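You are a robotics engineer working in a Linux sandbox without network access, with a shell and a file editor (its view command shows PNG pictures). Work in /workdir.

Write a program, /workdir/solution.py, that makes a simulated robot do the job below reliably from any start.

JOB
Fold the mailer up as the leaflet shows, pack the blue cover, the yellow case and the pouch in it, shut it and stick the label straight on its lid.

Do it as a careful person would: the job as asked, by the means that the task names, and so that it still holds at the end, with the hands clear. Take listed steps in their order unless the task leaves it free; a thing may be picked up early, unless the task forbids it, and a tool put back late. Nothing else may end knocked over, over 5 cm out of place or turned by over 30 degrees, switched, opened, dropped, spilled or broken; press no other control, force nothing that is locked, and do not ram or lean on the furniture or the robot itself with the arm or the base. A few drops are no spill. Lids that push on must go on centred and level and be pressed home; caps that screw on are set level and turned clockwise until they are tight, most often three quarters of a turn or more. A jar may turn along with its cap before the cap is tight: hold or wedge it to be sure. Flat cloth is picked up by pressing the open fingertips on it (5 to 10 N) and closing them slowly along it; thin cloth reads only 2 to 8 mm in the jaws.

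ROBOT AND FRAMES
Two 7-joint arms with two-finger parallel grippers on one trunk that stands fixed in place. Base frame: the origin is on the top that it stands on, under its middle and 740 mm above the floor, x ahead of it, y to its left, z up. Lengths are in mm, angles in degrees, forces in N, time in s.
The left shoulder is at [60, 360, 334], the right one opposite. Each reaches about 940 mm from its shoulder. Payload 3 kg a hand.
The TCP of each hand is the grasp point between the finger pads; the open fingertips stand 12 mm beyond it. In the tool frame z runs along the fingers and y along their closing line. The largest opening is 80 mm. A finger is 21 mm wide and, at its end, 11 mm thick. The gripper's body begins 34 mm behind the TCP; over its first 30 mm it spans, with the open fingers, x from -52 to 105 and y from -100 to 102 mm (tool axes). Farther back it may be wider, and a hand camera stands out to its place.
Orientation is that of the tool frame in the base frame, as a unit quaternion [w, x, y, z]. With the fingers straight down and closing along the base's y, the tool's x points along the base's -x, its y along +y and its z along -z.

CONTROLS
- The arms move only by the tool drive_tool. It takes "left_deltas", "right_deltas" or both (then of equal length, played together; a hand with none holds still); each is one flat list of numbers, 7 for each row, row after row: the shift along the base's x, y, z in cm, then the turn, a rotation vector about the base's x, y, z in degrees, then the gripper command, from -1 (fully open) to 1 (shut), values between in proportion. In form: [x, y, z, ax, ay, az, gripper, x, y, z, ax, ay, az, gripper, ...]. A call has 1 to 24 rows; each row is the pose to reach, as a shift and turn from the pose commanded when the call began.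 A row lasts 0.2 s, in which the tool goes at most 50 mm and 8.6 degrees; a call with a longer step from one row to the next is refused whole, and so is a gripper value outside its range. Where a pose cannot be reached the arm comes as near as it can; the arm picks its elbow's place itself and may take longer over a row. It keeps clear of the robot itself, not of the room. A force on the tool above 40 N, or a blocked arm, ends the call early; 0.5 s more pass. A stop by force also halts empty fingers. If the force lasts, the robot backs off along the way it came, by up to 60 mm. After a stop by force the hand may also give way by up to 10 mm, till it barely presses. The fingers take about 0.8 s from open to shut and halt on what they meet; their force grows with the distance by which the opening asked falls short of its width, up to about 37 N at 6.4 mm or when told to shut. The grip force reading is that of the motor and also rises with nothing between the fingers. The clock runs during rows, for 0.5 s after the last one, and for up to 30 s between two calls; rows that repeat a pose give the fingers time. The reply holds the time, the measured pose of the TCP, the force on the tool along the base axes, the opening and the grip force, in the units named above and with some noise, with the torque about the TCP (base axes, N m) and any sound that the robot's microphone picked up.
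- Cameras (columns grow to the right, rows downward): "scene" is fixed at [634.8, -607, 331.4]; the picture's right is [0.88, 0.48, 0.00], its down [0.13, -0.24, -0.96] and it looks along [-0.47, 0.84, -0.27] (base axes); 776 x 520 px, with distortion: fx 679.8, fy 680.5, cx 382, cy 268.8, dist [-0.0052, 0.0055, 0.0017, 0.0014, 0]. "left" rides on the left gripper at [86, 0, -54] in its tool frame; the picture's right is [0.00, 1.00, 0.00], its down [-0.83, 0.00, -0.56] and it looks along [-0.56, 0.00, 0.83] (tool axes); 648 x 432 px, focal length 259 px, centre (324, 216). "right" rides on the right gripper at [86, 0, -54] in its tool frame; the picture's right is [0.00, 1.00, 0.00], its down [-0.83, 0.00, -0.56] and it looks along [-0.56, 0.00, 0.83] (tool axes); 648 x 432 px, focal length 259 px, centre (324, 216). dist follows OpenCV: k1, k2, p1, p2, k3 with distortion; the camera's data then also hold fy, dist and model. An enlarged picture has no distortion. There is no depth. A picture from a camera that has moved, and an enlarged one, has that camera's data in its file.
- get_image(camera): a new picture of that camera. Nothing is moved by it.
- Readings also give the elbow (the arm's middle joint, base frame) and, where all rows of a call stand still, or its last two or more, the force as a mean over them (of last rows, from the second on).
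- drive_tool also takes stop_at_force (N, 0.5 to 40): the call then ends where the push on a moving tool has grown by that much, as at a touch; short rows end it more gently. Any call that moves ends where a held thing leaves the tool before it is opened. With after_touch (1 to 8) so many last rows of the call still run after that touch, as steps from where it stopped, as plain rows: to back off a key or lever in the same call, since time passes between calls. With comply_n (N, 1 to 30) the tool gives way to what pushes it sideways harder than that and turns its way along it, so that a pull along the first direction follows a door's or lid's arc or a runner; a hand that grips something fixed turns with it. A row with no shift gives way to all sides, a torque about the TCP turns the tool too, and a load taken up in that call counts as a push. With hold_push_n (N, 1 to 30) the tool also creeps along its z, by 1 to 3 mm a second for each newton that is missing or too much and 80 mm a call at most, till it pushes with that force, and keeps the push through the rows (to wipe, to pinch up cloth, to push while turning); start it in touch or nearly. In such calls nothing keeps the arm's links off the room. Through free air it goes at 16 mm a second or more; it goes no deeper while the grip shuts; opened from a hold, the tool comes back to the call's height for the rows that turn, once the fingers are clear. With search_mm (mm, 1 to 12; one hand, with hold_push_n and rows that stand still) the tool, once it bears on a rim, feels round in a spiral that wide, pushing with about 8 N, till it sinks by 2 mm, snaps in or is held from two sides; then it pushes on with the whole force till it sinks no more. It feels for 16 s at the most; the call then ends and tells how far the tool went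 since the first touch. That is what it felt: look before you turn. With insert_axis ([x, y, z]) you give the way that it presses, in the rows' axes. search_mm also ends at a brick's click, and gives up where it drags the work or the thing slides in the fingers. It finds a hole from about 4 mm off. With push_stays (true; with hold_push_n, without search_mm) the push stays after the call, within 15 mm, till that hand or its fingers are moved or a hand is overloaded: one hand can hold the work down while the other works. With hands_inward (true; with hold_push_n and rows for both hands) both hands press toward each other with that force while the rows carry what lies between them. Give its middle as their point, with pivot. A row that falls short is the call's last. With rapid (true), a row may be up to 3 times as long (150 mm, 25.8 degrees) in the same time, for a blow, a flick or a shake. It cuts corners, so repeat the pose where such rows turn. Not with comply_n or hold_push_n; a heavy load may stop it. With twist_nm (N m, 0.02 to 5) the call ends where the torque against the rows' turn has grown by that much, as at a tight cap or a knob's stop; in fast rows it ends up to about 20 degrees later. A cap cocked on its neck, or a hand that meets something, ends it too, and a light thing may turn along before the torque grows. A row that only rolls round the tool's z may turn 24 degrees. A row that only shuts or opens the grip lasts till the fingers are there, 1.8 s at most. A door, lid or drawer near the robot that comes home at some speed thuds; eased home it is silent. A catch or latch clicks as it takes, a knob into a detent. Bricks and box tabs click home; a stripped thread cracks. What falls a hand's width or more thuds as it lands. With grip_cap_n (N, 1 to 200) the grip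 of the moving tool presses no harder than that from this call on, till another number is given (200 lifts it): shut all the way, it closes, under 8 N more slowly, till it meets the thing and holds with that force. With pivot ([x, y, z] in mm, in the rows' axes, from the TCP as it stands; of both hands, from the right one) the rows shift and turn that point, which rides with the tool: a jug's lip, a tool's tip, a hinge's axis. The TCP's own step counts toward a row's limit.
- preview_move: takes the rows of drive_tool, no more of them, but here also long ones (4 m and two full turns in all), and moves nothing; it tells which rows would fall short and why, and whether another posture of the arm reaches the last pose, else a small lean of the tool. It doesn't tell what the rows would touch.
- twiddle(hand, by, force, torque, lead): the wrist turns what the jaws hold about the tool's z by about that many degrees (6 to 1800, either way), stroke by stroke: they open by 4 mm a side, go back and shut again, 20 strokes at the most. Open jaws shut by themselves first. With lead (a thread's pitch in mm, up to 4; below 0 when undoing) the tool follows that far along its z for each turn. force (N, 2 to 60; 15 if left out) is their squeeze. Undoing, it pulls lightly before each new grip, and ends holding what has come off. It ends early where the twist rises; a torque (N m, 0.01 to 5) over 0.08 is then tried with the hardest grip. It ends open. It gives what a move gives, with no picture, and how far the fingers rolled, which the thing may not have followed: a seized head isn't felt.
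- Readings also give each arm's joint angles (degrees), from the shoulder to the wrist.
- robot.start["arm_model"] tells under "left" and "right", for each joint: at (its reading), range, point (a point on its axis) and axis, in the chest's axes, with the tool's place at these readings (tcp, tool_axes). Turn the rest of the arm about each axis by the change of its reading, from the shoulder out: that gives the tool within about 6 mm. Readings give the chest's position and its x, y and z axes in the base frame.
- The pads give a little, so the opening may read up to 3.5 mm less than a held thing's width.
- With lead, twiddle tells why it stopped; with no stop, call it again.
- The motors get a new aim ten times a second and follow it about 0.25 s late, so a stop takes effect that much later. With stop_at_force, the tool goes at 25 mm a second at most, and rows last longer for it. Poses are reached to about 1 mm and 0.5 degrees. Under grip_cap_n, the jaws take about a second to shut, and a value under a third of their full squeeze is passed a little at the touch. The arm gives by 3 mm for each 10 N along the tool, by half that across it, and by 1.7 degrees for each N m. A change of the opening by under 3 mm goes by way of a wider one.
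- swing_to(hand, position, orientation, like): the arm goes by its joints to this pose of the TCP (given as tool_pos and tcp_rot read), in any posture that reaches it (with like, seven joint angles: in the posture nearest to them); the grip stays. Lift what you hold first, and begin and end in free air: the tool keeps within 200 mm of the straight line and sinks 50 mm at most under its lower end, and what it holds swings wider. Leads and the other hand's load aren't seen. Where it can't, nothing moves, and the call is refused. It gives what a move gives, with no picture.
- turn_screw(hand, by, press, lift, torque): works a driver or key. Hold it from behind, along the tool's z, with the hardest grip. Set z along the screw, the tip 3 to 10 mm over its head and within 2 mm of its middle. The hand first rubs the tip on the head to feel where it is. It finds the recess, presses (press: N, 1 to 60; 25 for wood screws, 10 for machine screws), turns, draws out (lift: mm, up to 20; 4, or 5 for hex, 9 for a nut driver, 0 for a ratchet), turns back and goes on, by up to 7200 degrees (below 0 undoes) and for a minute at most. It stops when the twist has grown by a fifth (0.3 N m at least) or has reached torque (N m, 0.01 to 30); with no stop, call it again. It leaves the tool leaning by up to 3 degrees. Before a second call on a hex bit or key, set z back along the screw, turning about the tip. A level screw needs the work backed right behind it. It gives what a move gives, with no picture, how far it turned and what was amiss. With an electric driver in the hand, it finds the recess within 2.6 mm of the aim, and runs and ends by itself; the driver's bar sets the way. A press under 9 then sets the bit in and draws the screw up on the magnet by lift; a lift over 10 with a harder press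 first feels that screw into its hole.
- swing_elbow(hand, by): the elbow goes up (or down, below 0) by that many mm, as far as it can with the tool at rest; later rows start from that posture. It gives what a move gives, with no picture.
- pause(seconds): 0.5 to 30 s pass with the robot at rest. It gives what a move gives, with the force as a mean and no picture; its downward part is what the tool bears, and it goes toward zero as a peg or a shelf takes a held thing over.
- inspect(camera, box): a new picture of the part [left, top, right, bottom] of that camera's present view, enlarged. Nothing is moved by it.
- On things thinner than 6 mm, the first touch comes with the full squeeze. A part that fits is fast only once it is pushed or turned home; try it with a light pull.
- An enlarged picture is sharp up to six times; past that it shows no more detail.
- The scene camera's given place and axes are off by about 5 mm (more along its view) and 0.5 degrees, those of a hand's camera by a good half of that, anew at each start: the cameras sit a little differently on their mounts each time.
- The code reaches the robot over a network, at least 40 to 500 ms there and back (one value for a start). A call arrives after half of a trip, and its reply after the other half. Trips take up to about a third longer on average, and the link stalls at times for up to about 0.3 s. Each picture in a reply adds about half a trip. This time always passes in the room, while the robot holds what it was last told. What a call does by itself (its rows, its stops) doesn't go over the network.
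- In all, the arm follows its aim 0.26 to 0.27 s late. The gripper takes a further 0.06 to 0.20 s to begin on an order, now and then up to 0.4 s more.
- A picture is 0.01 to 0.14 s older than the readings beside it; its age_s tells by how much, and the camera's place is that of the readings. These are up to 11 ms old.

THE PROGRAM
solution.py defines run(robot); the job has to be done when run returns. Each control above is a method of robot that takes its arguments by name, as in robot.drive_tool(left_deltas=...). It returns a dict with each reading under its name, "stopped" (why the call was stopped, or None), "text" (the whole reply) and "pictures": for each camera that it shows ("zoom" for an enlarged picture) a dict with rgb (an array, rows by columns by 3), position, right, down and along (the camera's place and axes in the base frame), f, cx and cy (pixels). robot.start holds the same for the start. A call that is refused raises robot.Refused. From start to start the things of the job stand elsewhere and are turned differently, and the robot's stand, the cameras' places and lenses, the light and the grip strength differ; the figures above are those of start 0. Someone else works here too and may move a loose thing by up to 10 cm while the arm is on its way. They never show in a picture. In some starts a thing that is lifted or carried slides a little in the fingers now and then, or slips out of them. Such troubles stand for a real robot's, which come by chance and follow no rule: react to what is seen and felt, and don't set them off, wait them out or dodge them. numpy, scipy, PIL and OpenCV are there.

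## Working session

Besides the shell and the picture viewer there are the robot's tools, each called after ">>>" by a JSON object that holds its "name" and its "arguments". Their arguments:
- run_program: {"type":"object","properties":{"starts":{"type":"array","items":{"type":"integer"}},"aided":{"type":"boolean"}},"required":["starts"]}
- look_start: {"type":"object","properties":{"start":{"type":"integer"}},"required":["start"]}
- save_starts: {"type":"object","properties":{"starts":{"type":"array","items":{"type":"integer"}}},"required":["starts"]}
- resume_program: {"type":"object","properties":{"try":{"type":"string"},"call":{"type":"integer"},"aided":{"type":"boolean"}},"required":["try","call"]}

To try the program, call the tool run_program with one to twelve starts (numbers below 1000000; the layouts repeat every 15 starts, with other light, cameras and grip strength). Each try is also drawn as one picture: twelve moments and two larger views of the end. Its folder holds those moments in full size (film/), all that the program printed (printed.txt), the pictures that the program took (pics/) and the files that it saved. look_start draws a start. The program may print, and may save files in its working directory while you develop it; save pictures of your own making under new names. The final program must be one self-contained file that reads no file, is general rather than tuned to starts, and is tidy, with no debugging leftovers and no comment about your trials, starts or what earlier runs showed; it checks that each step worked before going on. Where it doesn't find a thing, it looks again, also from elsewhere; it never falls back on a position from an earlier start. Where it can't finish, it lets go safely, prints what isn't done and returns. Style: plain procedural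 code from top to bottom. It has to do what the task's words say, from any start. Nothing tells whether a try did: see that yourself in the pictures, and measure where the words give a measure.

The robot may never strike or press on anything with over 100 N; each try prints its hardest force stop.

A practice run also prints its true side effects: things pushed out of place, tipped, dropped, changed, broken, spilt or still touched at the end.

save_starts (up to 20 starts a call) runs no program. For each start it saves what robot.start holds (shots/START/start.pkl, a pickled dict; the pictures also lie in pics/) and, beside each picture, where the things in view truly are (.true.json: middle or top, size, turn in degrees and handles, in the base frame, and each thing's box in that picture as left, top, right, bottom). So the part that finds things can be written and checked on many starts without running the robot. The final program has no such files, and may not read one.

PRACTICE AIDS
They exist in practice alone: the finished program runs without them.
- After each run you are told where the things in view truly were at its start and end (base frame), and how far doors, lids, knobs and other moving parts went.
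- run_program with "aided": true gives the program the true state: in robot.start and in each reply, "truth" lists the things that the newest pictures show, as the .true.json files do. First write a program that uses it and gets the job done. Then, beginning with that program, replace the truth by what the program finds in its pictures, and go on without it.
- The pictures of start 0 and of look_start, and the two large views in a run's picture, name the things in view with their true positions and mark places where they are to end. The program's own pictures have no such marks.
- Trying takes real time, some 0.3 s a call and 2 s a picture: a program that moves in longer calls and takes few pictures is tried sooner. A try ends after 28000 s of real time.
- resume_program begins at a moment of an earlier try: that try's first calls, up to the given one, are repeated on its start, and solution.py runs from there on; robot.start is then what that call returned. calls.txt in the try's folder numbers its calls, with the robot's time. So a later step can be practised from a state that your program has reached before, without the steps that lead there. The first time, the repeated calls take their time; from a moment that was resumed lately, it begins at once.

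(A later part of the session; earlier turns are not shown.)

```bash
cd /workdir && ls && cat solution.py && wc -l main.py dev/wrap.py && cat dev/wrap.py
```

```text
__pycache__
b.sh
dev
dry.py
l.sh
m.sh
main.py
mont.py
pics
runs
shots
show.sh
solution.py
start0
import sys; sys.path.insert(0,'/workdir/dev')
import wrap
def run(robot): wrap.go(robot)
 1288 main.py
  114 dev/wrap.py
 1402 total
import sys,os,re,pickle,time,traceback,copy,importlib.util
import numpy as np
A=np.array
spec=importlib.util.spec_from_file_location('m','/workdir/main.py'); m=importlib.util.module_from_spec(spec); spec.loader.exec_module(m)
NAMES={'front':'front wall','back':'back wall','lid':'lid','tuck':'tuck flap'}
for s in('left','right'):
    for a,b in(('front ear',)*2,('back ear',)*2,('wing','lid wing'),('wall','outer wall'),('rim','wall top'),('lining','inner wall')): NAMES[s+' '+a]=s+' '+b
SHORT={k:''.join(w[0] for w in k.split())+{'wing':'g'}.get(k.split()[-1],'') for k in NAMES}
T={}; S={'n':0,'step':'','seen':set(),'pics':[],'k':0}
LOG=None
def log(*a): print(*a,file=LOG,flush=True)
def note(*a): log('#',*a)
def true_box():
    d={k:T['mailer '+v]['now'] for k,v in NAMES.items() if 'mailer '+v in S['seen']}
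    if 'mailer' in S['seen']: t=T['mailer']; d.update(x=t['centre'][0],y=t['centre'][1],yaw=t['yaw'])
    return d
def brief():
    d=true_box(); s=''
    if 'x' in d: s='M%d,%d,%d'%(d['x'],d['y'],d['yaw'])+(' tilt%d'%T['mailer']['tilt'] if T['mailer']['tilt'] else '')
    return s+''.join(' %s%d'%(SHORT[k],d[k]) for k in NAMES if k in d and abs(d[k])>2)
def caller():
    st=[f for f in traceback.extract_stack() if f.filename.endswith('main.py') and f.name not in('drive','move','shift','swing','wait','touch','photo','withdraw','pinch','bear_down','park')]
    return '%s:%d'%(st[-1].name,st[-1].lineno) if st else ''
class Proxy:
    def __init__(s,r): s.r=r; s.start=r.start; s.Refused=r.Refused; s.absorb(r.start,True)
    def absorb(s,r,fresh):
        if fresh: S['seen']=set()
        for t in r.get('truth') or []: T[t['name']]=t; S['seen'].add(t['name'])
    def call(s,name,hands,**k):
        try: r=getattr(s.r,name)(**k)
        except s.Refused as e: note('REFUSED',name,caller(),str(e)[:200]); raise
        S['n']+=1; s.absorb(r,True)
        t='[%d t%.0f] %s%s'%(S['n'],r['time'],caller(),'' if name=='drive_tool' else ' '+name[:5])
        for h in('left','right'):
            f=r.get(h+'_mean force',r[h+'_wrist_force'])
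            if h in hands: t+=' |%s %s F%s w%.1f'%(h[0].upper(),','.join('%.0f'%v for v in r[h+'_tool_pos']),','.join('%.0f'%v for v in f),r[h+'_width'])
            elif np.linalg.norm(f)>4: t+=' |%s F%s'%(h[0],','.join('%.0f'%v for v in f))
        if name=='swing_to': t+=' q'+','.join('%.0f'%v for v in r[hands[0]+'_joint angles'])
        why=r['stopped'] or ''
        if why: t+=' touch' if 'as was asked' in why else ' (left tool)' if 'left the tool' in why else ' !STOP '+why[:170]
        if 'out of reach' in r['text']: t+=' !REACH q'+','.join('%.0f'%v for v in r[hands[0]+'_joint angles'])+' '+[l for l in r['text'].split('\n') if 'out of reach' in l][0][:120]
        if 'heard' in r: t+=' !heard '+str(r['heard'])
        log(t,' ',brief()); return r
    def drive_tool(s,**k): return s.call('drive_tool',[h for h in('left','right') if h+'_deltas' in k],**k)
    def swing_to(s,**k): return s.call('swing_to',[k['hand']],**k)
    def pause(s,**k): return s.call('pause',[],**k)
    def get_image(s,camera):
        r=s.r.get_image(camera=camera); S['n']+=1; s.absorb(r,True); n=S['n']
        if S['scene']: s.absorb(s.r.get_image(camera='scene'),False); S['n']+=1
        meta=dict(n=n,hand=camera,step=S['step'],where=caller(),box=dict(m.box),room=copy.deepcopy(m.room),mount=copy.deepcopy(m.mount),true=true_box(),
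                  things={k:T[k] for k in S['seen'] if 'now' not in T[k]},reply={k:v for k,v in m.link['reply'].items() if k.startswith(('left_','right_'))},ask=S.get('ask'))
        pickle.dump(meta,open('look_%03d.pkl'%n,'wb'))
        log('[%d] look %s'%(n,camera),' ',brief()); return r
    def inspect(s,**k):
        r=s.r.inspect(**k); S['n']+=1; return r
def start_no():
    return int(re.search(r'start(\d+)',os.getcwd()).group(1)) if 'start' in os.getcwd() else 11
def t_layout(pictures):
    m.room['edge']=398. if start_no()%15 in(2,4,7) else 350.
    for k,n in(('tray','order tray'),('feeder','label feeder')): m.room[k]=(*T[n]['centre'][:2],T[n]['yaw'])
    m.room['label']=(*T['label']['centre'][:2],T['label']['yaw']-90)
    t=T['mailer']; m.box.update(x=t['centre'][0],y=t['centre'][1],yaw=t['yaw'])
def t_mailer(hand,creases=()):
    m.photo(hand); d=true_box()
    m.box.update({k:d[k] for k in['x','y','yaw',*creases] if k in d})
def t_item(hand,name,guess=None):
    m.photo(hand); t=T[name]; return (*t['centre'],t['yaw'] if guess is None else guess[3]+m.wrapped(t['yaw']-guess[3],180))
def t_inhand(hand,name):
    m.photo(hand); p,R=m.measured(hand); return float((A(T[name]['centre'])-p)@R[:,0])
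def t_label(hand):
    m.photo(hand); return (*T['label']['centre'][:2],T['label']['yaw']-90)
def t_labelhand(hand): m.photo(hand)
STAND={'find_layout':t_layout,'find_mailer':t_mailer,'find_item':t_item,'find_item_in_hand':t_inhand,'find_label':t_label,'find_label_in_hand':t_labelhand}
def watch(name,f):
    def g(*a,**k):
        S['ask']=(name,a if name!='find_layout' else (),k); t=time.process_time(); r=f(*a,**k); t=time.process_time()-t
        if f not in STAND.values():
            d=true_box(); keys=['x','y','yaw']+list(a[1] if name=='find_mailer' and len(a)>1 else [])
            if name in('find_mailer','find_layout'): note('  seen %.1fs'%t,' '.join('%s%.1f(%s)'%(SHORT.get(k,k),m.box[k],'%+.1f'%m.wrapped(m.box[k]-d[k]) if k in d else '?') for k in keys))
            else: note('  seen %.1fs'%t,name,a[1:2],np.round(r,1) if r is not None else None,[(T[n]['centre'],T[n]['yaw'],T[n]['tilt']) for n in [a[1] if 'item' in name else 'label'] if n in T])
        return r
    return g
def things():
    o,X,Y=m.box_axes(); d=true_box(); s=''
    if 'x' in d: o=A([d['x'],d['y'],0]); X=m.heading(d['yaw']); Y=m.heading(d['yaw']+90)
    for n in[*m.ITEMS,'label']:
        if n in S['seen']:
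            c=A(T[n]['centre'])-o
            if np.hypot(*c[:2])<130: s+=' %s(%.0f,%.0f,%.0f y%.0f t%d)'%(n[:3],c@X,c@Y,c[2],m.wrapped(T[n]['yaw']-d.get('yaw',0),180),T[n]['tilt'])
    return s
def go(robot,truth=tuple(STAND),first=None,last=None,state=None,scene=True):
    global LOG
    LOG=open('log.txt','a'); S['scene']=scene; S['n']=0; T.clear()
    for k,f in STAND.items(): setattr(m,k,watch(k,f if k in truth else getattr(m,k)))
    m.print=lambda *a:(note('PRINT',*a),print(*a))
    if 'left_tool_pos' not in robot.start: robot.start.update(robot.pause(seconds=0.5)); S['n']+=1
    p=Proxy(robot); m.begin(p); names=[f.__name__ for f in m.STEPS]
    if first and ':' in state:
        d=pickle.load(open('/workdir/runs/%s/look_%03d.pkl'%(state.split(':')[0],int(state.split(':')[1])),'rb')); S['n']+=d['n']+1
        for k in('mount','room','box'): getattr(m,k).update(d[k])
        for h in m.aim: m.aim[h]=(*m.aim[h][:2],m.aim[h][2] if m.aim[h][2]>5 else 0)
    elif first:
        d=pickle.load(open('/workdir/runs/%s/state_%s.pkl'%(state,first),'rb')); S['n']+=d['n']; T.update(d['T'])
        for k in('aim','drift','mount','room','box'): getattr(m,k).clear(); getattr(m,k).update(d[k])
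    for f in m.STEPS[names.index(first) if first else 0:names.index(last)+1 if last else None]:
        S['step']=f.__name__
        pickle.dump({'n':S['n'],'T':T,**{k:getattr(m,k) for k in('aim','drift','mount','room','box')}},open('state_%s.pkl'%f.__name__,'wb'))
        n=S['n']
        try: f()
        except Exception as e:
            note('FAILED',f.__name__,'from',n,repr(e)[:200],caller()); 
            if not isinstance(e,RuntimeError): log(traceback.format_exc())
            robot.get_image(camera='scene'); return
        note('done',f.__name__,'from',n,'t%.0f'%m.link['reply']['time'],brief(),things())
```

```bash
cd /workdir && sed -n 1,480p main.py
```

```text
"""Fold a roll-end tuck-top mailer, pack three things in it, shut it and label it.

Lengths are in mm and angles in degrees. The mailer's own axes are X, along its length to its
right side, and Y, from its front wall to its back wall. A side is -1 (left) or 1 (right).
A waypoint is (place, rotation, opening, rows); whatever is left out or None stays as it is.
A step that goes wrong raises RuntimeError and is tried again after a new look.
"""
import cv2
import numpy as np
from numpy.lib.stride_tricks import sliding_window_view
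from scipy.ndimage import map_coordinates
from scipy.spatial.transform import Rotation

UP = np.array([0.0, 0.0, 1.0])
SETTLE = (None, None, None, 2)
SIDE = {-1: 'left', 1: 'right'}
HELPER = {-1: 'right', 1: 'left'}
HOLDER = {-1: 'left', 1: 'right'}
SIDE_POSTURE = {-1: [27, 31, 9, 136, 100, 60, 10], 1: [9, 38, -25, 128, 67, 88, 10]}
ROLL_POSTURE = {-1: [-29, 45, 48, 150, -50, 0, -127], 1: [25, 17, -34, 136, 37, 61, -73]}
ITEMS = {'blue cover': (182, 50), 'yellow case': (150, 50), 'pouch': (84, 42)}
ITEM_HEIGHT = 16
MAIN_CREASES = ('front', 'back', 'lid', 'tuck')
LID_HEIGHT = 64
LABEL_HEIGHT = 75
LABEL_PLACE = (22, 7)

link = {}    # the robot, its last reply, the hand that moved last and the one that holds the mailer
aim = {}     # hand: the place, rotation and opening last asked for
drift = {}   # hand: how far it stands from that place
mount = {}   # (hand, 0 to 5): error of its camera's given place and turn
cast = {}    # hand: its camera's colour cast
room = {}    # the table's edge, the tray, the feeder and the label
box = {}     # the mailer's x, y, yaw and crease angles


# ---------------------------------------------------------------- geometry

def sin(angle):
    return np.sin(np.radians(angle))


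def cos(angle):
    return np.cos(np.radians(angle))


def vec(*values):
    return np.array(values, float)


def heading(angle):
    return vec(cos(angle), sin(angle), 0)


def wrapped(angle, period=360):
    return (angle + period / 2) % period - period / 2


def turn(axis, angle):
    return Rotation.from_rotvec(axis * np.radians(angle)).as_matrix()


def tool(fingers, camera):
    """Hand rotation from the way the fingers point and the side that the camera is on."""
    z = fingers / np.linalg.norm(fingers)
    x = camera - z * (camera @ z)
    x = x / np.linalg.norm(x)
    return np.column_stack([x, np.cross(z, x), z])


def upright(camera_heading):
    return tool(-UP, heading(camera_heading))


def tips(place, rotation, opening=None, rows=None):
    """Waypoint that puts the middle between the fingertips at this place."""
    return place - 12 * rotation[:, 2], rotation, opening, rows


def jaws(opening, rows=3):
    return None, None, opening, rows


def box_axes():
    return vec(box['x'], box['y'], 0), heading(box['yaw']), heading(box['yaw'] + 90)


def slope(angle):
    """Direction that rises by this angle from the mailer's forward direction."""
    return -box_axes()[2] * cos(angle) + UP * sin(angle)


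def lid_angle():
    return 180 - box['back'] - box['lid']


def on_lid(angle, reach):
    """Point on the lid's middle line, this far from its hinge, with the lid at this angle."""
    o, _, Y = box_axes()
    return o + 65.6 * Y + 64.7 * UP + reach * slope(angle)


def mirrored(half):
    return half + [(-x, y) for x, y in half[::-1]]


def blank_panels():
    """name: (parent, outward direction, distance of the crease, outline in the flat blank)."""
    panels = {
        'base': (None, (0, 1), 0, mirrored([(108, -59), (108, 59)])),
        'front': ('base', (0, -1), 59, mirrored([(105, -122), (105, -59)])),
        'back': ('base', (0, 1), 59, mirrored([(105, 59), (105, 122.5)])),
        'lid': ('back', (0, 1), 122.5, mirrored([(98, 122.5), (98, 237)])),
        'tuck': ('lid', (0, 1), 237, mirrored([(93, 237), (93, 272), (90, 283), (82, 291), (71, 294)])),
    }
    ear = [(105, 62), (159.5, 62), (159.5, 103), (136, 118), (105, 120)]
    wing = [(98, 123), (113, 129), (124, 136.5), (136.5, 150), (151, 173), (151, 211), (98, 230)]
    for side, name in SIDE.items():
        for part, parent, crease, outline in [
                ('front ear', 'front', 105, [(x, -y) for x, y in ear]),
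                ('back ear', 'back', 105, ear),
                ('wing', 'lid', 98, wing),
                ('wall', 'base', 108, [(108, -60), (171.5, -60), (171.5, 60), (108, 60)]),
                ('rim', name + ' wall', 171.5, [(171.5, -57), (178, -56), (178, 56), (171.5, 57)]),
                ('lining', name + ' rim', 178, [(178, -56), (239, -54), (239, 54), (178, 56)])]:
            panels[name + ' ' + part] = (parent, (side, 0), crease, [(side * x, y) for x, y in outline])
    return panels


PANELS = blank_panels()


def mailer_slabs(state):
    """The corners of both faces of every panel, for this pose and these crease angles."""
    frames = {None: (turn(UP, state['yaw']), vec(state['x'], state['y'], 1.5))}
    slabs = []
    for name, (parent, outward, crease, outline) in PANELS.items():
        rotation, origin = frames[parent]
        outward = vec(*outward, 0)
        fold = turn(np.cross(outward, UP), state.get(name, 0))
        origin = origin + rotation @ (crease * (outward - fold @ outward))
        rotation = rotation @ fold
        frames[name] = rotation, origin
        middle = origin + np.array(outline, float) @ rotation[:, :2].T
        slabs.append(np.vstack([middle + 1.5 * rotation[:, 2], middle - 1.5 * rotation[:, 2]]))
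    return slabs


def gap_to(points, x, y, yaw, length, width):
    """Least distance of the points from a rectangle on the table; below 0 inside it."""
    local = np.abs((points - vec(x, y, 0)) @ turn(UP, yaw))[:, :2] - vec(length, width) / 2
    return (np.linalg.norm(np.maximum(local, 0), axis=1) + np.minimum(local.max(axis=1), 0)).min()


def clear_y(x, y, yaw):
    """The y nearest to the wanted one at which the mailer keeps clear of tray, feeder and trunk."""
    slabs = mailer_slabs({**box, 'x': x, 'y': y, 'yaw': yaw})
    points = np.vstack([np.linspace(slab, np.roll(slab, 1, axis=0), 8).reshape(-1, 3) for slab in slabs])
    low = points[points[:, 2] < 25]

    def cost(shift):
        offset = vec(0, shift, 0)
        gap = min(gap_to(low + offset, *room['tray'], 220, 240),
                  gap_to(points + offset, *room['feeder'], 120, 118),
                  gap_to(points + offset, 0, 0, 0, 0, 0) - 50)
        return abs(shift) + 10 * max(0, 22 - gap)
    return y + min(range(-90, 91, 3), key=cost)


def near_edge(inside, y, yaw):
    """Mailer pose with its middle this far inside the table's edge."""
    return room['edge'] - inside, y, yaw


# ---------------------------------------------------------------- moving

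def expect(condition, complaint):
    if not condition:
        raise RuntimeError(complaint)


def reading(hand, name):
    return link['reply'][hand + '_' + name]


def measured(hand):
    w, x, y, z = reading(hand, 'tcp_rot')
    return vec(*reading(hand, 'tool_pos')), Rotation.from_quat([x, y, z, w]).as_matrix()


def pinching(hand):
    return 1.2 < reading(hand, 'width') < 8


def carrying(hand):
    return aim[hand][2] == 0 and reading(hand, 'width') > 8


def rows_through(hand, waypoints, speed, spin):
    """Cut waypoints into rows of at most this many mm and degrees."""
    place, rotation, opening = aim[hand]
    rows = []
    for waypoint in waypoints:
        to, facing, width, count = (*waypoint, None, None, None)[:4]
        shift = np.zeros(3) if to is None else to - place
        twist = np.zeros(3) if facing is None else Rotation.from_matrix(facing @ rotation.T).as_rotvec()
        opening = opening if width is None else width
        needed = max(np.linalg.norm(shift) / speed, np.degrees(np.linalg.norm(twist)) / spin)
        count = max(count or 1, int(np.ceil(needed - 1e-6)))
        for part in np.arange(1, count + 1) / count:
            rows.append((place + part * shift, Rotation.from_rotvec(part * twist).as_matrix() @ rotation, opening))
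        place, rotation, _ = rows[-1]
    return rows


def as_deltas(hand, rows):
    origin = aim[hand][0] + drift.get(hand, 0)
    return [float(value) for place, rotation, opening in rows
            for value in [*(place - origin) / 10,
                          *Rotation.from_matrix(rotation @ aim[hand][1].T).as_rotvec(degrees=True),
                          np.clip(1 - opening / 40, -1, 1)]]


def drive(paths, holder=None, **options):
    """Play the rows of one hand or both; tells whether a touch that was asked for ended them."""
    done = 0
    while done < len(next(iter(paths.values()))):
        link['mover'] = list(paths)[-1]
        deltas = {hand + '_deltas': as_deltas(hand, rows[done:done + 24]) for hand, rows in paths.items()}
        reply = link['reply'] = link['robot'].drive_tool(**deltas, **options)
        link['clicks'] += str(reply.get('heard', '')).count('click')
        stopped = reply['stopped'] or ''
        short = 'out of reach' in reply['text']
        for hand, rows in paths.items():
            aim[hand] = rows[done:done + 24][-1]
            error = measured(hand)[0] - aim[hand][0]
            drift.pop(hand, None)
            if stopped or 'hold_push_n' in options:
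                aim[hand] = (*measured(hand), aim[hand][2])
            elif not short and np.linalg.norm(reading(hand, 'wrist_force')) < 2.5:
                drift[hand] = np.clip(error * (0.5 if np.linalg.norm(error) < 4 else 0.9), -5, 5)
            elif short and np.linalg.norm(error) > 12:
                raise RuntimeError(f'the {hand} hand cannot reach its place')
        expect(not holder or reading(holder, 'width') > 1.2, f'the {holder} hand lost its grip')
        if 'left the tool' in stopped:
            done += int(stopped.split('row ')[1].split()[0])
        elif 'as was asked' in stopped:
            return True
        elif stopped:
            raise RuntimeError(stopped)
        else:
            done += 24
    return False


def move(hand, waypoints, speed=40, spin=8, **options):
    return drive({hand: rows_through(hand, waypoints, speed, spin)}, **options)


def shift(hand, offset, speed=40, **options):
    return move(hand, [(aim[hand][0] + offset,)], speed, **options)


def swing(hand, waypoint, posture):
    """Go through free air to a pose, in the arm posture nearest to the given one."""
    place, rotation = waypoint[:2]
    x, y, z, w = Rotation.from_matrix(rotation).as_quat().tolist()
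    link['mover'] = hand
    try:
        link['reply'] = link['robot'].swing_to(
            hand=hand, position=place.tolist(), orientation=[w, x, y, z], like=[float(q) for q in posture])
    except link['robot'].Refused:
        move(hand, [(place, rotation)])
        return
    drift.pop(hand, None)
    arrived = np.linalg.norm(measured(hand)[0] - place) < 4
    aim[hand] = (*((place, rotation) if arrived else measured(hand)), aim[hand][2])
    expect(not link['reply']['stopped'], link['reply']['stopped'])


def reachable(hand, waypoints):
    rows = [(place, rotation, aim[hand][2]) for place, rotation in waypoints]
    return 'fall short' not in link['robot'].preview_move(**{hand + '_deltas': as_deltas(hand, rows)})['text']


def wait(seconds):
    link['reply'] = link['robot'].pause(seconds=seconds)


def touch(hand, direction, distance=15, force=3):
    expect(shift(hand, distance * direction, speed=2, stop_at_force=force), 'nothing was felt where the card should be')


def withdraw(hand, opening=30, distance=60, rise=0):
    """Open the fingers and draw them back along their length."""
    place, rotation, _ = aim[hand]
    back = place - distance * rotation[:, 2]
    if link['holder'] == hand:
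        link['holder'] = None
    move(hand, [jaws(opening), (back,), (back + rise * UP,)])


def park(hand):
    if hand == 'left':
        swing(hand, (vec(450, 560, 260), upright(120)), [20, 0, 5, 140, 0, 50, 0])
    else:
        swing(hand, (vec(450, -480, 300), upright(200)), [-10, -15, 0, 140, 0, 55, -30])


# ---------------------------------------------------------------- seeing

def photo(hand):
    """A picture of a hand's camera, with a map from 0 to 1 for each colour that matters."""
    picture = link['robot'].get_image(camera=hand)['pictures'][hand]
    light = np.log(cv2.GaussianBlur(picture['rgb'].astype(np.float32), (0, 0), 0.7) + 6)
    red, yellow = light[..., 0] - light[..., 1], light[..., 1] - light[..., 2]
    if hand not in cast:
        green = (red < 0.06) & (abs(yellow - red - 0.23) < 0.12)
        cast[hand] = np.median(red[green]) + 0.04, np.median(yellow[green]) - 0.16
    red, yellow = red - cast[hand][0], yellow - cast[hand][1]
    maps = {
        'card': np.minimum((0.8 * red + 0.6 * yellow - 0.09) / 0.26, 1.2 - 4 * abs(yellow - 1.75 * red + 0.055)),
        'table': (yellow - 1.3 * red - 0.04) / 0.14,
        'bright': (light.mean(axis=2) - 3.6) / 2,
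        'blue cover': (-red - yellow - 0.05) / 0.45,
        'yellow case': (yellow - red - 0.25) / 0.4,
        'pouch': np.minimum((red - yellow - 0.03) / 0.3, (red - 0.1) / 0.15),
    }
    maps = {name: np.clip(values, 0, 1).astype(np.float32) for name, values in maps.items()}
    for name, size in [('bright', 5)] + [(name, 7) for name in ITEMS]:
        maps[name] = cv2.morphologyEx(maps[name], cv2.MORPH_CLOSE, np.ones((size, size)))
    return {'hand': hand, 'position': vec(*picture['position']), 'f': picture['f'],
            'axes': np.column_stack([picture['right'], picture['down'], picture['along']]),
            'centre': vec(picture['cx'], picture['cy']) - 0.5, **maps}


def project(picture, points, state=None):
    """Pixels of these points, with the camera's mount corrected."""
    errors = {**mount, **(state or {})}
    error = vec(*[errors[picture['hand'], part] for part in range(6)])
    local = ((points - picture['position']) @ picture['axes'] - error[:3]) @ turn(error[3:], 1)
    return picture['centre'] + picture['f'] * local[..., :2] / np.maximum(local[..., 2:], 5)


def sample(image, pixels, outside=0):
    column, row = np.moveaxis(pixels, -1, 0)
    return map_coordinates(image, [row, column], order=1, cval=outside)


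def block(state, length, width, height, corner=0):
    """The corners of a block with its middle at x, y, z."""
    outline = mirrored([(length / 2 - corner, -width / 2), (length / 2, corner - width / 2),
                        (length / 2, width / 2 - corner), (length / 2 - corner, width / 2)])
    corners = np.array([(x, y, z) for x, y in outline for z in (-height / 2, height / 2)])
    rotation = turn(UP, state['yaw']) @ turn(vec(state.get('roll', 0), state.get('tilt', 0), 0), 1)
    return vec(state['x'], state['y'], state['z']) + corners @ rotation.T


def frame_points(length, width, z, step=12):
    """Points round a rectangle."""
    corners = np.array([(-1, -1), (1, -1), (1, 1), (-1, 1), (-1, -1)]) * vec(length, width) / 2
    return np.array([(*point, z) for a, b in zip(corners, corners[1:])
                     for point in np.linspace(a, b, int(np.linalg.norm(b - a) / step) + 1, endpoint=False)])


def search(pictures, pattern, xs, ys, yaws):
    """For each yaw, the best place on a grid for a pattern of (points, colour, weight); best first."""
    places = np.stack(np.meshgrid(xs, ys, [0.0]), axis=-1).reshape(-1, 1, 3)
    found = []
    for yaw in yaws:
        score = np.zeros(len(places))
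        for picture in pictures:
            for points, colour, weight in pattern:
                pixels = project(picture, places + points @ turn(UP, yaw).T)
                score += weight * sample(picture[colour], pixels, 0.2).mean(axis=1) / len(pictures)
        x, y, _ = places[score.argmax(), 0]
        found.append({'score': score.max(), 'x': x, 'y': y, 'yaw': float(yaw)})
    return sorted(found, key=lambda pose: -pose['score'])


def edge_marks(picture, colour, slabs, state, reach, contrast):
    """Spots on the outline of convex slabs, and where across it the colour ends in the picture."""
    image = picture[colour]
    corners = project(picture, np.vstack(slabs), state)
    cover = np.zeros(image.shape, np.uint8)
    spots, first = [], 0
    for slab in slabs:
        hull = first + cv2.convexHull(corners[first:first + len(slab)].astype(np.float32), returnPoints=False).ravel()
        first += len(slab)
        cv2.fillConvexPoly(cover, np.round(corners[hull]).astype(np.int32), 1)
        if ((slab - picture['position']) @ picture['axes'][:, 2]).min() > 5:
            for a, b in zip(hull, np.roll(hull, -1)):
                count = min(int(np.linalg.norm(corners[b] - corners[a]) / 4), 150)
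                spots += [(a, b, (index + 0.5) / count) for index in range(count)]
    spots = np.array(spots).reshape(-1, 3)
    a, b, part = spots[:, 0].astype(int), spots[:, 1].astype(int), spots[:, 2:]
    along = corners[b] - corners[a]
    points = corners[a] + part * along
    normals = along[:, ::-1] * vec(1, -1) / np.linalg.norm(along, axis=1, keepdims=True)
    free = sample(cover, points + 2.5 * normals, 1) + sample(cover, points + 5 * normals, 1) == 0
    a, b, part, points, normals = a[free], b[free], part[free], points[free], normals[free]

    offsets = np.arange(-reach, reach + 0.1, 0.5)
    across = np.arange(-reach - 2.5, reach + 2.6, 0.5)
    profiles = sample(image, points[:, None] + across[:, None] * normals[:, None], np.nan)
    steps = np.nan_to_num(sliding_window_view(profiles, 11, axis=1) @ vec(1, 2, 2, 2, 2, 0, -2, -2, -2, -2, -1) / 9)
    best = np.argmax(steps * (1 - 0.3 * (offsets / reach) ** 2), axis=1)
    rows = np.arange(len(best))
    peak = np.maximum(steps - 0.7 * steps[rows, best, None], 0) * (abs(offsets - offsets[best, None]) <= 2) + 1e-9
    gaps = peak @ offsets / peak.sum(axis=1)
    weights = np.clip(steps[rows, best] / contrast - 1, 0, 1)
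    return a, b, part, normals, points + gaps[:, None] * normals, gaps, weights


def fit(pictures, colour, shape, state, spreads, reaches=(12, 8, 5, 3, 3), contrast=0.25):
    """Adjust a state till its shape's outline lies on the colour's edges.

    'match' is the share of the outline that does; 'merit' also grows with its length.
    """
    keys = list(spreads)
    prior, spread = vec(*[state[key] for key in keys]), vec(*spreads.values())

    def stated(change):
        return {**state, **dict(zip(keys, prior + change * spread))}

    def misses(change):
        trial = stated(change)
        points = np.vstack(shape(trial))
        errors = []
        for picture, (a, b, part, normals, edges, _, _) in zip(pictures, marks):
            corners = project(picture, points, trial)
            errors.append(((corners[a] + part * (corners[b] - corners[a]) - edges) * normals).sum(axis=1))
        return np.concatenate(errors)

    change = np.zeros(len(keys))
    for reach in reaches:
        marks = [edge_marks(picture, colour, shape(stated(change)), stated(change), reach, contrast) for picture in pictures]
        errors = misses(change)
        slopes = np.column_stack([misses(change + 0.01 * unit) - errors for unit in np.eye(len(keys))]) / 0.01
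        step = np.zeros(len(keys))
        for _ in range(6):
            trust = 0.15 * np.concatenate([mark[-1] for mark in marks]) / (1 + ((errors + slopes @ step) / (0.3 * reach)) ** 2)
            step = -np.linalg.solve(slopes.T * trust @ slopes + np.eye(len(keys)), slopes.T * trust @ errors + change)
        change = change + step
    hits = np.concatenate([(abs(gaps) < 2) * weights for *_, gaps, weights in marks])
    return {**stated(change), 'match': hits.sum() / max(len(hits), 20), 'merit': (1.4 * hits - 0.4).sum()}


def best_of(states):
    return max(states, key=lambda state: state['merit'])


def card_pattern():
    """Points spread over the mailer's panels, in its own axes: on card, and never on the bare table."""
    slabs = mailer_slabs({**box, 'x': 0, 'y': 0, 'yaw': 0})
    points = np.vstack([0.6 * slab[:len(slab) // 2] + 0.4 * slab.mean(axis=0) for slab in slabs])
    return [(points, 'card', 1), (points, 'table', -2)]


def find_blank(pictures):
    """Find the flat blank and use it to correct the mounts of both cameras; tells whether it is there."""
    guesses = search(pictures[:2], card_pattern(), range(100, 420, 8), range(40, 460, 8), range(20, 161, 4))
    loose = {'x': 15, 'y': 15, 'yaw': 8}
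    state = best_of(fit(pictures, 'card', mailer_slabs, {**box, **guess}, loose) for guess in guesses[:3])
    mounts = {(hand, part): (2, 2, 3.5, 0.25, 0.25, 0.25)[part] for hand, part in mount}
    state = fit(pictures, 'card', mailer_slabs, {**state, **mount}, {**loose, **mounts}, (6, 4, 3, 3))
    if state['match'] > 0.5:
        mount.update({key: state[key] for key in mount})
        box.update({key: state[key] for key in loose})
    return state['match'] > 0.5


def find_mailer(picture, creases):
    """The mailer's pose and these crease angles: first near what is expected, then all round it."""
    spreads = {name: 12 if name in creases and name in MAIN_CREASES else 1.5
               for name in PANELS if name != 'base' and (box[name] or name in creases)}
    near, loose = {'x': 2.5, 'y': 2.5, 'yaw': 1.2, **spreads}, {'x': 15, 'y': 15, 'yaw': 8, **spreads}
    state = fit([picture], 'card', mailer_slabs, box, near)
    if state['match'] < 0.6:
        steps = np.arange(-120, 121, 8)
```

```bash
cd /workdir && sed -n 480,880p main.py
```

```text
        steps = np.arange(-120, 121, 8)
        guesses = search([picture], card_pattern(), box['x'] + steps, box['y'] + steps, box['yaw'] + steps / 2.5)
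        other = best_of(fit([picture], 'card', mailer_slabs, {**box, **guess}, loose, (24, 16, 10, 6, 4, 3, 3))
                        for guess in [box] + guesses[:4])
        state = other if other['merit'] > state['merit'] + 25 else state
    for name in creases:
        other = best_of(fit([picture], 'card', mailer_slabs, {**state, name: angle}, {name: 20}, (30, 15, 6, 3))
                        for angle in (-15, 5, 30, 55, 80))
        if other['merit'] > state['merit'] + 15 and abs(other[name] - state[name]) > 10:
            state = fit([picture], 'card', mailer_slabs, other, near)
    return {key: state[key] for key in ('x', 'y', 'yaw', *creases)} if state['match'] > 0.42 else None


def find_edge(pictures):
    """The x at which the table ends, with the thin wooden rim round its top."""
    xs = np.arange(250, 520.0)
    points = np.stack(np.meshgrid(xs, np.arange(-100, 700, 5.0), [0.0]), axis=-1)[:, :, 0]
    share = np.max([sample(picture['table'], project(picture, points)) for picture in pictures], axis=0).mean(axis=0)
    return xs[np.argmax(np.cumsum(share - 0.2))] + 3


def find_tray(picture):
    rim = frame_points(212, 232, 11, 20)
    beside = np.vstack([frame_points(188, 208, 6, 40), frame_points(240, 260, 0, 40)])
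    pose = search([picture], [(rim, 'card', 1), (beside, 'card', -1)],
                  range(80, 360, 5), range(-300, -40, 5), range(0, 180, 3))[0]
    return (pose['x'], pose['y'], pose['yaw']) if pose['score'] > 0.25 else None


def fit_label(picture, pose, z):
    pose = fit([picture], 'bright', lambda state: [block(state, 90, 70, 0.2)], {**pose, 'z': z},
               {'x': 5, 'y': 5, 'yaw': 4}, (12, 8, 5, 3, 3), 0.06)
    return (pose['x'], pose['y'], pose['yaw']) if pose['match'] > 0.5 else None


def find_label(picture, x, y, within):
    """The middle of the label on its dark feeder and the heading of its free edge."""
    paper = np.vstack([frame_points(82, 62, LABEL_HEIGHT), frame_points(50, 30, LABEL_HEIGHT)])
    feeder = frame_points(106, 96, LABEL_HEIGHT)
    near = np.arange(-within, within + 1, 5)
    pose = search([picture], [(paper, 'bright', 1), (feeder[feeder[:, 0] < 10], 'bright', -1)],
                  x + near, y + near, range(-90, 91, 5))[0]
    return fit_label(picture, pose, LABEL_HEIGHT) if pose['score'] > 0.3 else None


def find_label_on_lid(picture):
    paper, card = frame_points(80, 60, LID_HEIGHT), frame_points(100, 84, LID_HEIGHT)
    near = np.arange(-60, 61, 4)
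    pose = search([picture], [(paper, 'card', -1), (card, 'card', 1)],
                  box['x'] + near, box['y'] + near, box['yaw'] - 90 + near / 2)[0]
    return fit_label(picture, pose, LID_HEIGHT) if pose['score'] > 0.5 else None


def item_slabs(name, state):
    length, width = vec(*ITEMS[name]) + state['plump']
    return [np.vstack([block(state, length, width, 7, 4), block(state, length - 7, width - 7, 15, 2)])]


def find_item(picture, name, x, y, z, within):
    """An item's pose, if it shows within this distance of a place; it may lie higher, or tilted."""
    length, width = ITEMS[name]
    face = z + 6 * np.sign(picture['position'][2] - z)
    pattern = [(frame_points(length - gap, width - gap, face, 12), name, np.sign(gap) / 2) for gap in (20, 7, -7, -20)]
    near = np.linspace(-within, within, min(within // 2 + 1, 45))
    guess = search([picture], pattern, x + near, y + near, range(-90, 90, 6))[0]
    if guess['score'] < 0.35:
        return None
    guess.update(z=z, tilt=0, roll=0, plump=0)
    level, free = [fit([picture], name, lambda state: item_slabs(name, state), guess,
                       {'x': 10, 'y': 10, 'yaw': 6, **spreads}, (24, 24, 16, 10, 6, 4, 3, 3))
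                   for spreads in ({'z': 1.2, 'tilt': 0.5, 'plump': 2}, {'z': 20, 'tilt': 12, 'roll': 8, 'plump': 0.3})]
    pose = free if free['match'] > level['match'] + 0.12 else level
    return pose if pose['match'] > 0.4 else None


def find_item_in_hand(picture, name):
    """The pose of a held item in the tool's axes."""
    place, rotation = measured(picture['hand'])
    view = {**picture, 'position': (picture['position'] - place) @ rotation, 'axes': rotation.T @ picture['axes']}
    return find_item(view, name, 0, 0, 10, 60)


def look(hand, thing, finder, *details):
    """What a finder makes of the hand's picture; if nothing, it looks again from higher up and from aside."""
    place = aim[hand][0]
    for aside in (None, vec(0, 0, 40), vec(40, 30, 80), vec(40, -30, 80)):
        if aside is not None:
            move(hand, [(place + aside,), SETTLE])
        found = finder(photo(hand), *details)
        if found:
            return found
    raise RuntimeError(f'the {thing} is not in sight')


def look_at_mailer(hand, creases=()):
    box.update(look(hand, 'mailer', find_mailer, creases))


# ---------------------------------------------------------------- holding and sliding the mailer

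def front_grip(x, angle, skew, reach=48, side=1):
    """Hand pose astride the front wall, which stands at this angle."""
    o, X, Y = box_axes()
    wall = slope(angle)
    place = o + x * X - 59 * Y + 1.5 * UP + reach * wall
    return place, tool(-wall * cos(skew) - side * X * sin(skew), side * X)


def pinch(hand):
    move(hand, [jaws(0)])
    if not pinching(hand):
        move(hand, [jaws(0)])
    expect(pinching(hand), 'the card is not between the fingers')


def bear_down(hand):
    """Press the held mailer lightly on the table."""
    for _ in range(4):
        force = reading(hand, 'wrist_force')[2]
        if 3 < force < 11:
            return
        move(hand, [(aim[hand][0] + np.clip(0.3 * (force - 7), -2.5, 2.5) * UP, None, None, 2)])


def slide(hands, poses):
    """Slide the mailer through these poses; the first hand holds it, any other rides along."""
    o, _, _ = box_axes()
    pose = start = vec(box['x'], box['y'], box['yaw'])
    paths = {hand: [] for hand in hands}
    y = box['y']
    for goal in poses[-1:] if abs(wrapped(poses[-1][2] - box['yaw'])) < 6 else poses:
        way = vec(*goal) - pose
        way[2] = wrapped(way[2])
        count = int(max(np.linalg.norm(way[:2]) / 12, abs(way[2]) / 3.5)) + 2
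        for x, wanted, yaw in np.linspace(pose, pose + way, count + 1)[1:]:
            y += np.clip(clear_y(x, wanted, yaw) - y, -15, 15)
            about = turn(UP, yaw - start[2])
            for hand in hands:
                place, rotation, opening = aim[hand]
                paths[hand].append((vec(x, y, 0) + about @ (place - o), about @ rotation, opening))
        pose = pose + way
    before = measured(hands[0])
    try:
        drive(paths, holder=hands[0])
    finally:
        after = measured(hands[0])
        about = after[1] @ before[1].T
        yaw = np.degrees(np.arctan2(about[1, 0], about[0, 0]))
        o = after[0] + turn(UP, yaw) @ (o - before[0])
        box.update(x=o[0], y=o[1], yaw=box['yaw'] + yaw)


def hold_front(hand, x):
    """Have this hand grip the front wall from above, this far from its middle, and hold it upright."""
    if link['holder'] == hand and pinching(hand):
        return
    if link['holder'] == 'left':
        withdraw('left', rise=120)
        move('left', [(vec(room['edge'] + 70, 450, 250),)])
    if link['holder'] == 'right':
        withdraw('right', rise=120)
        move('right', [(vec(room['edge'] + 100, -170, 250),)])
        swing('left', front_grip(60, 85, 18, 170), [0, 10, 0, 140, 0, 60, -120])
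    side = 1 if hand == 'left' else -1
    move(hand, [(*front_grip(side * (x + 20), max(box['front'], 60), 18, 150, side), 30)])
    look_at_mailer(hand, ['front'] if box['front'] < 75 else [])
    angle = box['front']
    move(hand, [front_grip(side * (x + 12), angle, 18, 87, side), SETTLE])
    move(hand, [front_grip(side * x, angle, 18, 48, side), SETTLE], speed=12)
    pinch(hand)
    if angle < 75:
        move(hand, [front_grip(side * x, angle, 18, 48, side) for angle in np.linspace(angle, 90, 9)[1:]] + [SETTLE], holder=hand)
        box['front'] = 90
    link['holder'] = hand


def present(side):
    """Hold the mailer with this side jutting out over the table's edge."""
    hold_front(HOLDER[side], 80)
    slide([HOLDER[side]], [near_edge(2, 255, 118)] if side < 0 else [near_edge(30, 200, 88), near_edge(45, 140, 55)])
    bear_down(HOLDER[side])


# ---------------------------------------------------------------- the flat blank

def overhead(x, y, z):
    """Hand pose with the camera at this place, looking straight down."""
    rotation = tool(vec(-0.5625, 0, -0.8267), vec(-1, 0, 0))
    return vec(x, y, z) - rotation @ vec(86, 0, -54), rotation


def survey():
    """Look over the table from five places; if something is not found, again from higher up."""
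    for rise in (0, 40, 80):
        move('left', [jaws(0, 1)])
        swing('left', overhead(330, 480, 400 + rise), [-15, -16, 0, 136, -9, 92, -12])
        left = [photo('left')]
        move('left', [(vec(370, 440, 230 + rise), upright(90))])
        left.append(photo('left'))
        park('left')
        move('right', [jaws(0, 1)])
        swing('right', overhead(260, 110, 420 + rise), [48, 12, 7, 105, 26, 86, 48])
        right = [photo('right')]
        for view in ([(vec(300, 130, 260 + rise), upright(270)), (vec(330, 220, 230 + rise), upright(355))],
                     [(vec(260, 60, 240 + rise), upright(270))]):
            move('right', view)
            right.append(photo('right'))
        if find_blank([left[0], right[0], *left[1:], *right[1:]]):
            tray, label = find_tray(right[0]), find_label(left[0], 240, 600, 170)
            if tray and label:
                x, y, yaw = label
                room.update(edge=find_edge([left[0], right[0]]), tray=tray, label=label,
                            feeder=(x - 38 * cos(yaw), y - 38 * sin(yaw), yaw))
                return
    raise RuntimeError('the flat mailer, the tray or the label is not in sight')


def watch_blank(distance=190, creases=()):
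    move('right', [(vec(box['x'] + 10, box['y'] - distance, 250), upright(270), 0)])
    look_at_mailer('right', creases)


def corner_grip(angle=0):
    return front_grip(-95, angle, -45, 55)


def overhang_missing(x, yaw):
    """How much farther the front wall must jut out for a hand to pinch its left corner."""
    corner = x - 95 * cos(yaw) + 114 * sin(yaw)
    hand_reach = max(16, 52 * cos(yaw - 45) + 42 * cos(yaw + 45))
    return room['edge'] + hand_reach + 4 - corner


def drag_blank():
    """Press a fingertip on the blank and draw it toward the table's edge; it slips by about a fifth."""
    o, X, Y = box_axes()
    for way in range(8, 81, 2):
        swivel = np.clip(96 - box['yaw'], 0, 0.25 * way)
        if overhang_missing(box['x'] + way, box['yaw'] + swivel) < -5:
            break
    y = clear_y(box['x'] + way, box['y'], box['yaw'] + swivel)
    grip = 28 * Y - 145 * X
    move('right', [(o + grip + 75 * UP, upright(270), 0), (o + grip + 20 * UP,), SETTLE])
    touch('right', -UP)
    stroke = vec(way, np.clip(y - box['y'], -way, way), 0) + turn(UP, swivel) @ grip - grip
    move('right', [jaws(0, 4), (aim['right'][0] + stroke / 0.85, upright(270 + 1.3 * swivel))], speed=8, hold_push_n=12)
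    shift('right', 50 * UP)
    box.update(x=box['x'] + way, yaw=box['yaw'] + swivel)


def pinch_corner(posture):
    """The left hand takes the flat front wall by its corner, watched by the right one."""
    def before():
        return corner_grip()[0] - 34 * box_axes()[2] + vec(4, 0, 0)

    move('left', [jaws(30, 1)])
    swing('left', (before() + 120 * UP, corner_grip()[1]), posture)
    move('left', [(before(),), SETTLE])
    look_at_mailer('right')
    expect(np.linalg.norm(before() - aim['left'][0]) < 12, 'the mailer has moved')
    move('left', [corner_grip(), SETTLE], speed=10)
    pinch('left')


def turn_blank():
    """Bring the blank to where its lid end juts out over the table's edge."""
    watch_blank()
    for _ in range(6):
        if overhang_missing(box['x'], box['yaw']) > 0:
            drag_blank()
            watch_blank()
    expect(overhang_missing(box['x'], box['yaw']) < 3, 'the front wall does not jut out')
    move('right', [(vec(box['x'] - 10, -70, 260), upright(270))])
    pinch_corner([36, 60, -2, 86, -8, 118, -96])
    slide(['left'], [near_edge(55, 264, max(box['yaw'], 95)), near_edge(28, 335, 180)])
    withdraw('left', 40, 50, 150)
    watch_blank(230)
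    expect(abs(wrapped(box['yaw'] - 180)) < 10 and abs(room['edge'] - box['x'] - 28) < 15, 'the blank did not follow')


def raise_back_wall():
    """Pin the base, lift the lid end from below and overbend the back crease so that it stays up."""
    o, X, Y = box_axes()
    rotation = tool(-UP * cos(22) + Y * sin(22), -Y)
    pin = np.clip(box['x'] - 320, 20, 50)
    place = o + pin * X - 36 * Y + 18.5 * UP
    clear = place + 75 * UP - 15 * Y, turn(X, -12) @ rotation
    swing('left', clear, [-24, 20, -10, 153, -120, -22, -5])
    move('left', [(place - 25 * rotation[:, 2], rotation, 60), (place - 6 * rotation[:, 2],)])
    touch('left', rotation[:, 2])
    move('left', [jaws(60, 6)], hold_push_n=25, push_stays=True)

    def finger(pitch, roll=0):
        return turn(Y, -roll) @ tool(-Y * cos(pitch) - UP * sin(pitch), UP)

    def behind(x, reach, angle):
        return o + x * X + 59 * Y + 1.5 * UP + reach * (Y * cos(angle) + UP * sin(angle))

    def lift(angle):
        pitch, roll = np.interp(angle, [10, 60], [48, 22]), np.interp(angle, [10, 50], [18, 0])
        return tips(behind(0.3 * angle - 62, 215, angle), finger(pitch, roll))

    def bend(angle):
        facing = finger(np.interp(angle, [100, 140], [22, 35]))
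        face = behind(pin - 38, 48, angle) + 1.5 * (Y * sin(angle) - UP * cos(angle))
        return tips(face + 10.5 * facing[:, 0] * np.clip((angle - 90) / 40, 0, 1), facing)

    ramp = finger(48, 18)
    swing('right', tips(behind(-62, 256, 0) + 100 * UP, ramp), [34, 19, 6, 138, 85, 39, 60])
    move('right', [tips(behind(-62, 256, 0) - 19 * UP, ramp, 0)], speed=20)
    move('right', [tips(behind(-62, 233, 0) - 19 * UP, ramp), tips(behind(-62, 231, 0) + 4 * UP, ramp),
                   tips(behind(-62, 222, 4), ramp)], speed=6)
    move('right', [lift(angle) for angle in range(10, 96, 5)], speed=20)
    move('right', [bend(92)], speed=15)
    move('right', [bend(angle) for angle in range(95, 151, 5)], speed=10)
    wait(9)
    move('right', [bend(angle) for angle in range(140, 49, -10)] + [(bend(50)[0] + 90 * Y + 10 * UP,)], speed=20)
    move('right', [(o + 260 * Y + 200 * UP, finger(35))])
    move('left', [(place - 25 * rotation[:, 2],), (clear[0] - 25 * Y, clear[1])])
    box.update(back=78, lid=-15)
    look_at_mailer('right', ['back', 'lid'])
    expect(box['back'] > 62, 'the back wall does not stay up')


def raise_front_wall():
    """Fold the front wall up, bring the left side to the edge and take the wall at its right end."""
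    if box['front'] < 25:
        pinch_corner([60, 50, -20, 110, -30, 130, -96])
        move('right', [(vec(room['edge'] + 60, -170, 260),)])
        move('left', [corner_grip(angle) for angle in range(5, 91, 5)], holder='left')
        box['front'] = 50
        slide(['left'], [near_edge(5, 320, 170), near_edge(-8, 270, 135), near_edge(-5, 252, 120), near_edge(15, 252, 112)])
        move('left', [corner_grip(angle) for angle in range(85, 49, -5)])
        withdraw('left', 40, 50)
        move('left', [front_grip(0, 50, 0, 125)])
    hold_front('left', 80)


# ---------------------------------------------------------------- ears, side walls and wings

def side_view(side, height=150):
    o, X, _ = box_axes()
    return o + 190 * side * X + height * UP, tool(-side * X * cos(22) - UP * sin(22), UP)


def hook(crease, out, along, outside, pitch):
    """Waypoints for two open fingers at a flap: away from its crease, outside its wall, and raised."""
    rotation = tool(-out * cos(pitch) - along * sin(pitch), along)
    return lambda away, lead, rise=0: tips(crease + away * out + (lead + 29.2) * outside + rise * UP, rotation, 40)


def fold_ear(side, end, angle):
    """Sweep an ear round with one finger, then squeeze it against its wall with the other behind."""
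    o, X, Y = box_axes()
    wall = end * Y * cos(angle) + UP * sin(angle)
    at = hook(o + 105 * side * X + 59 * end * Y + 1.5 * UP + 43 * wall, side * X, wall,
              end * Y * sin(angle) - UP * cos(angle), 22)
    hand = HELPER[side]
    move(hand, [at(75, 25, 45)])
    move(hand, [at(50, 25, 12), at(44, 25), SETTLE], speed=20)
    move(hand, [at(44, -5), at(38, -22), at(28, -35), at(-14, -35)], speed=8)
    move(hand, [jaws(14, 4)])
    wait(6)
    move(hand, [jaws(40), at(20, -35), at(50, -35, 12), at(75, -35, 45)], speed=15)


def fold_ears(side):
    hand, ears = HELPER[side], [SIDE[side] + ' front ear', SIDE[side] + ' back ear']
    present(side)
    swing(hand, side_view(side), SIDE_POSTURE[side])
    look_at_mailer(hand, ['back', 'lid'] + ears)
    for ear, end, angle in zip(ears, (-1, 1), (89, 86)):
        if box[ear] < 60:
            fold_ear(side, end, angle)
            box[ear] = 86
    move(hand, [side_view(side)])
    look_at_mailer(hand, ['back'] + ears)
    expect(min(box[ear] for ear in ears) > 60, 'an ear has sprung back')
    link['clicks'] = 0


def roll_wall(side):
    """Lift a side wall from below and curl its lining in over the ears."""
    hand, name = HELPER[side], SIDE[side]
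    o, X, Y = box_axes()
    out = side * X
    crease = o + 108 * out + 1.5 * UP + (-5 if side < 0 else -35) * Y
    lining = 63 if side < 0 else 66

    def across(angle):
        return out * cos(angle) + UP * sin(angle)

    def leading(place, pitch):
        return tips(place + 34.2 * across(pitch - 90), tool(-across(pitch), side * Y), 50)

    def lift(angle):
        curl = np.interp(angle, [0, 10, 30, 60, 85], [0, 8, 20, 38, 54])
        pitch = np.interp(angle, [20, 70], [55, 44])
        end = (crease + 63.5 * across(angle) + 6.5 * across(angle + curl / 2) - 1.5 * across(angle + curl + 90)
               + np.interp(angle, [10, 60], [lining, 56]) * across(angle + curl))
        return leading(end - 20 * across(max(angle + curl, pitch)), pitch)
```

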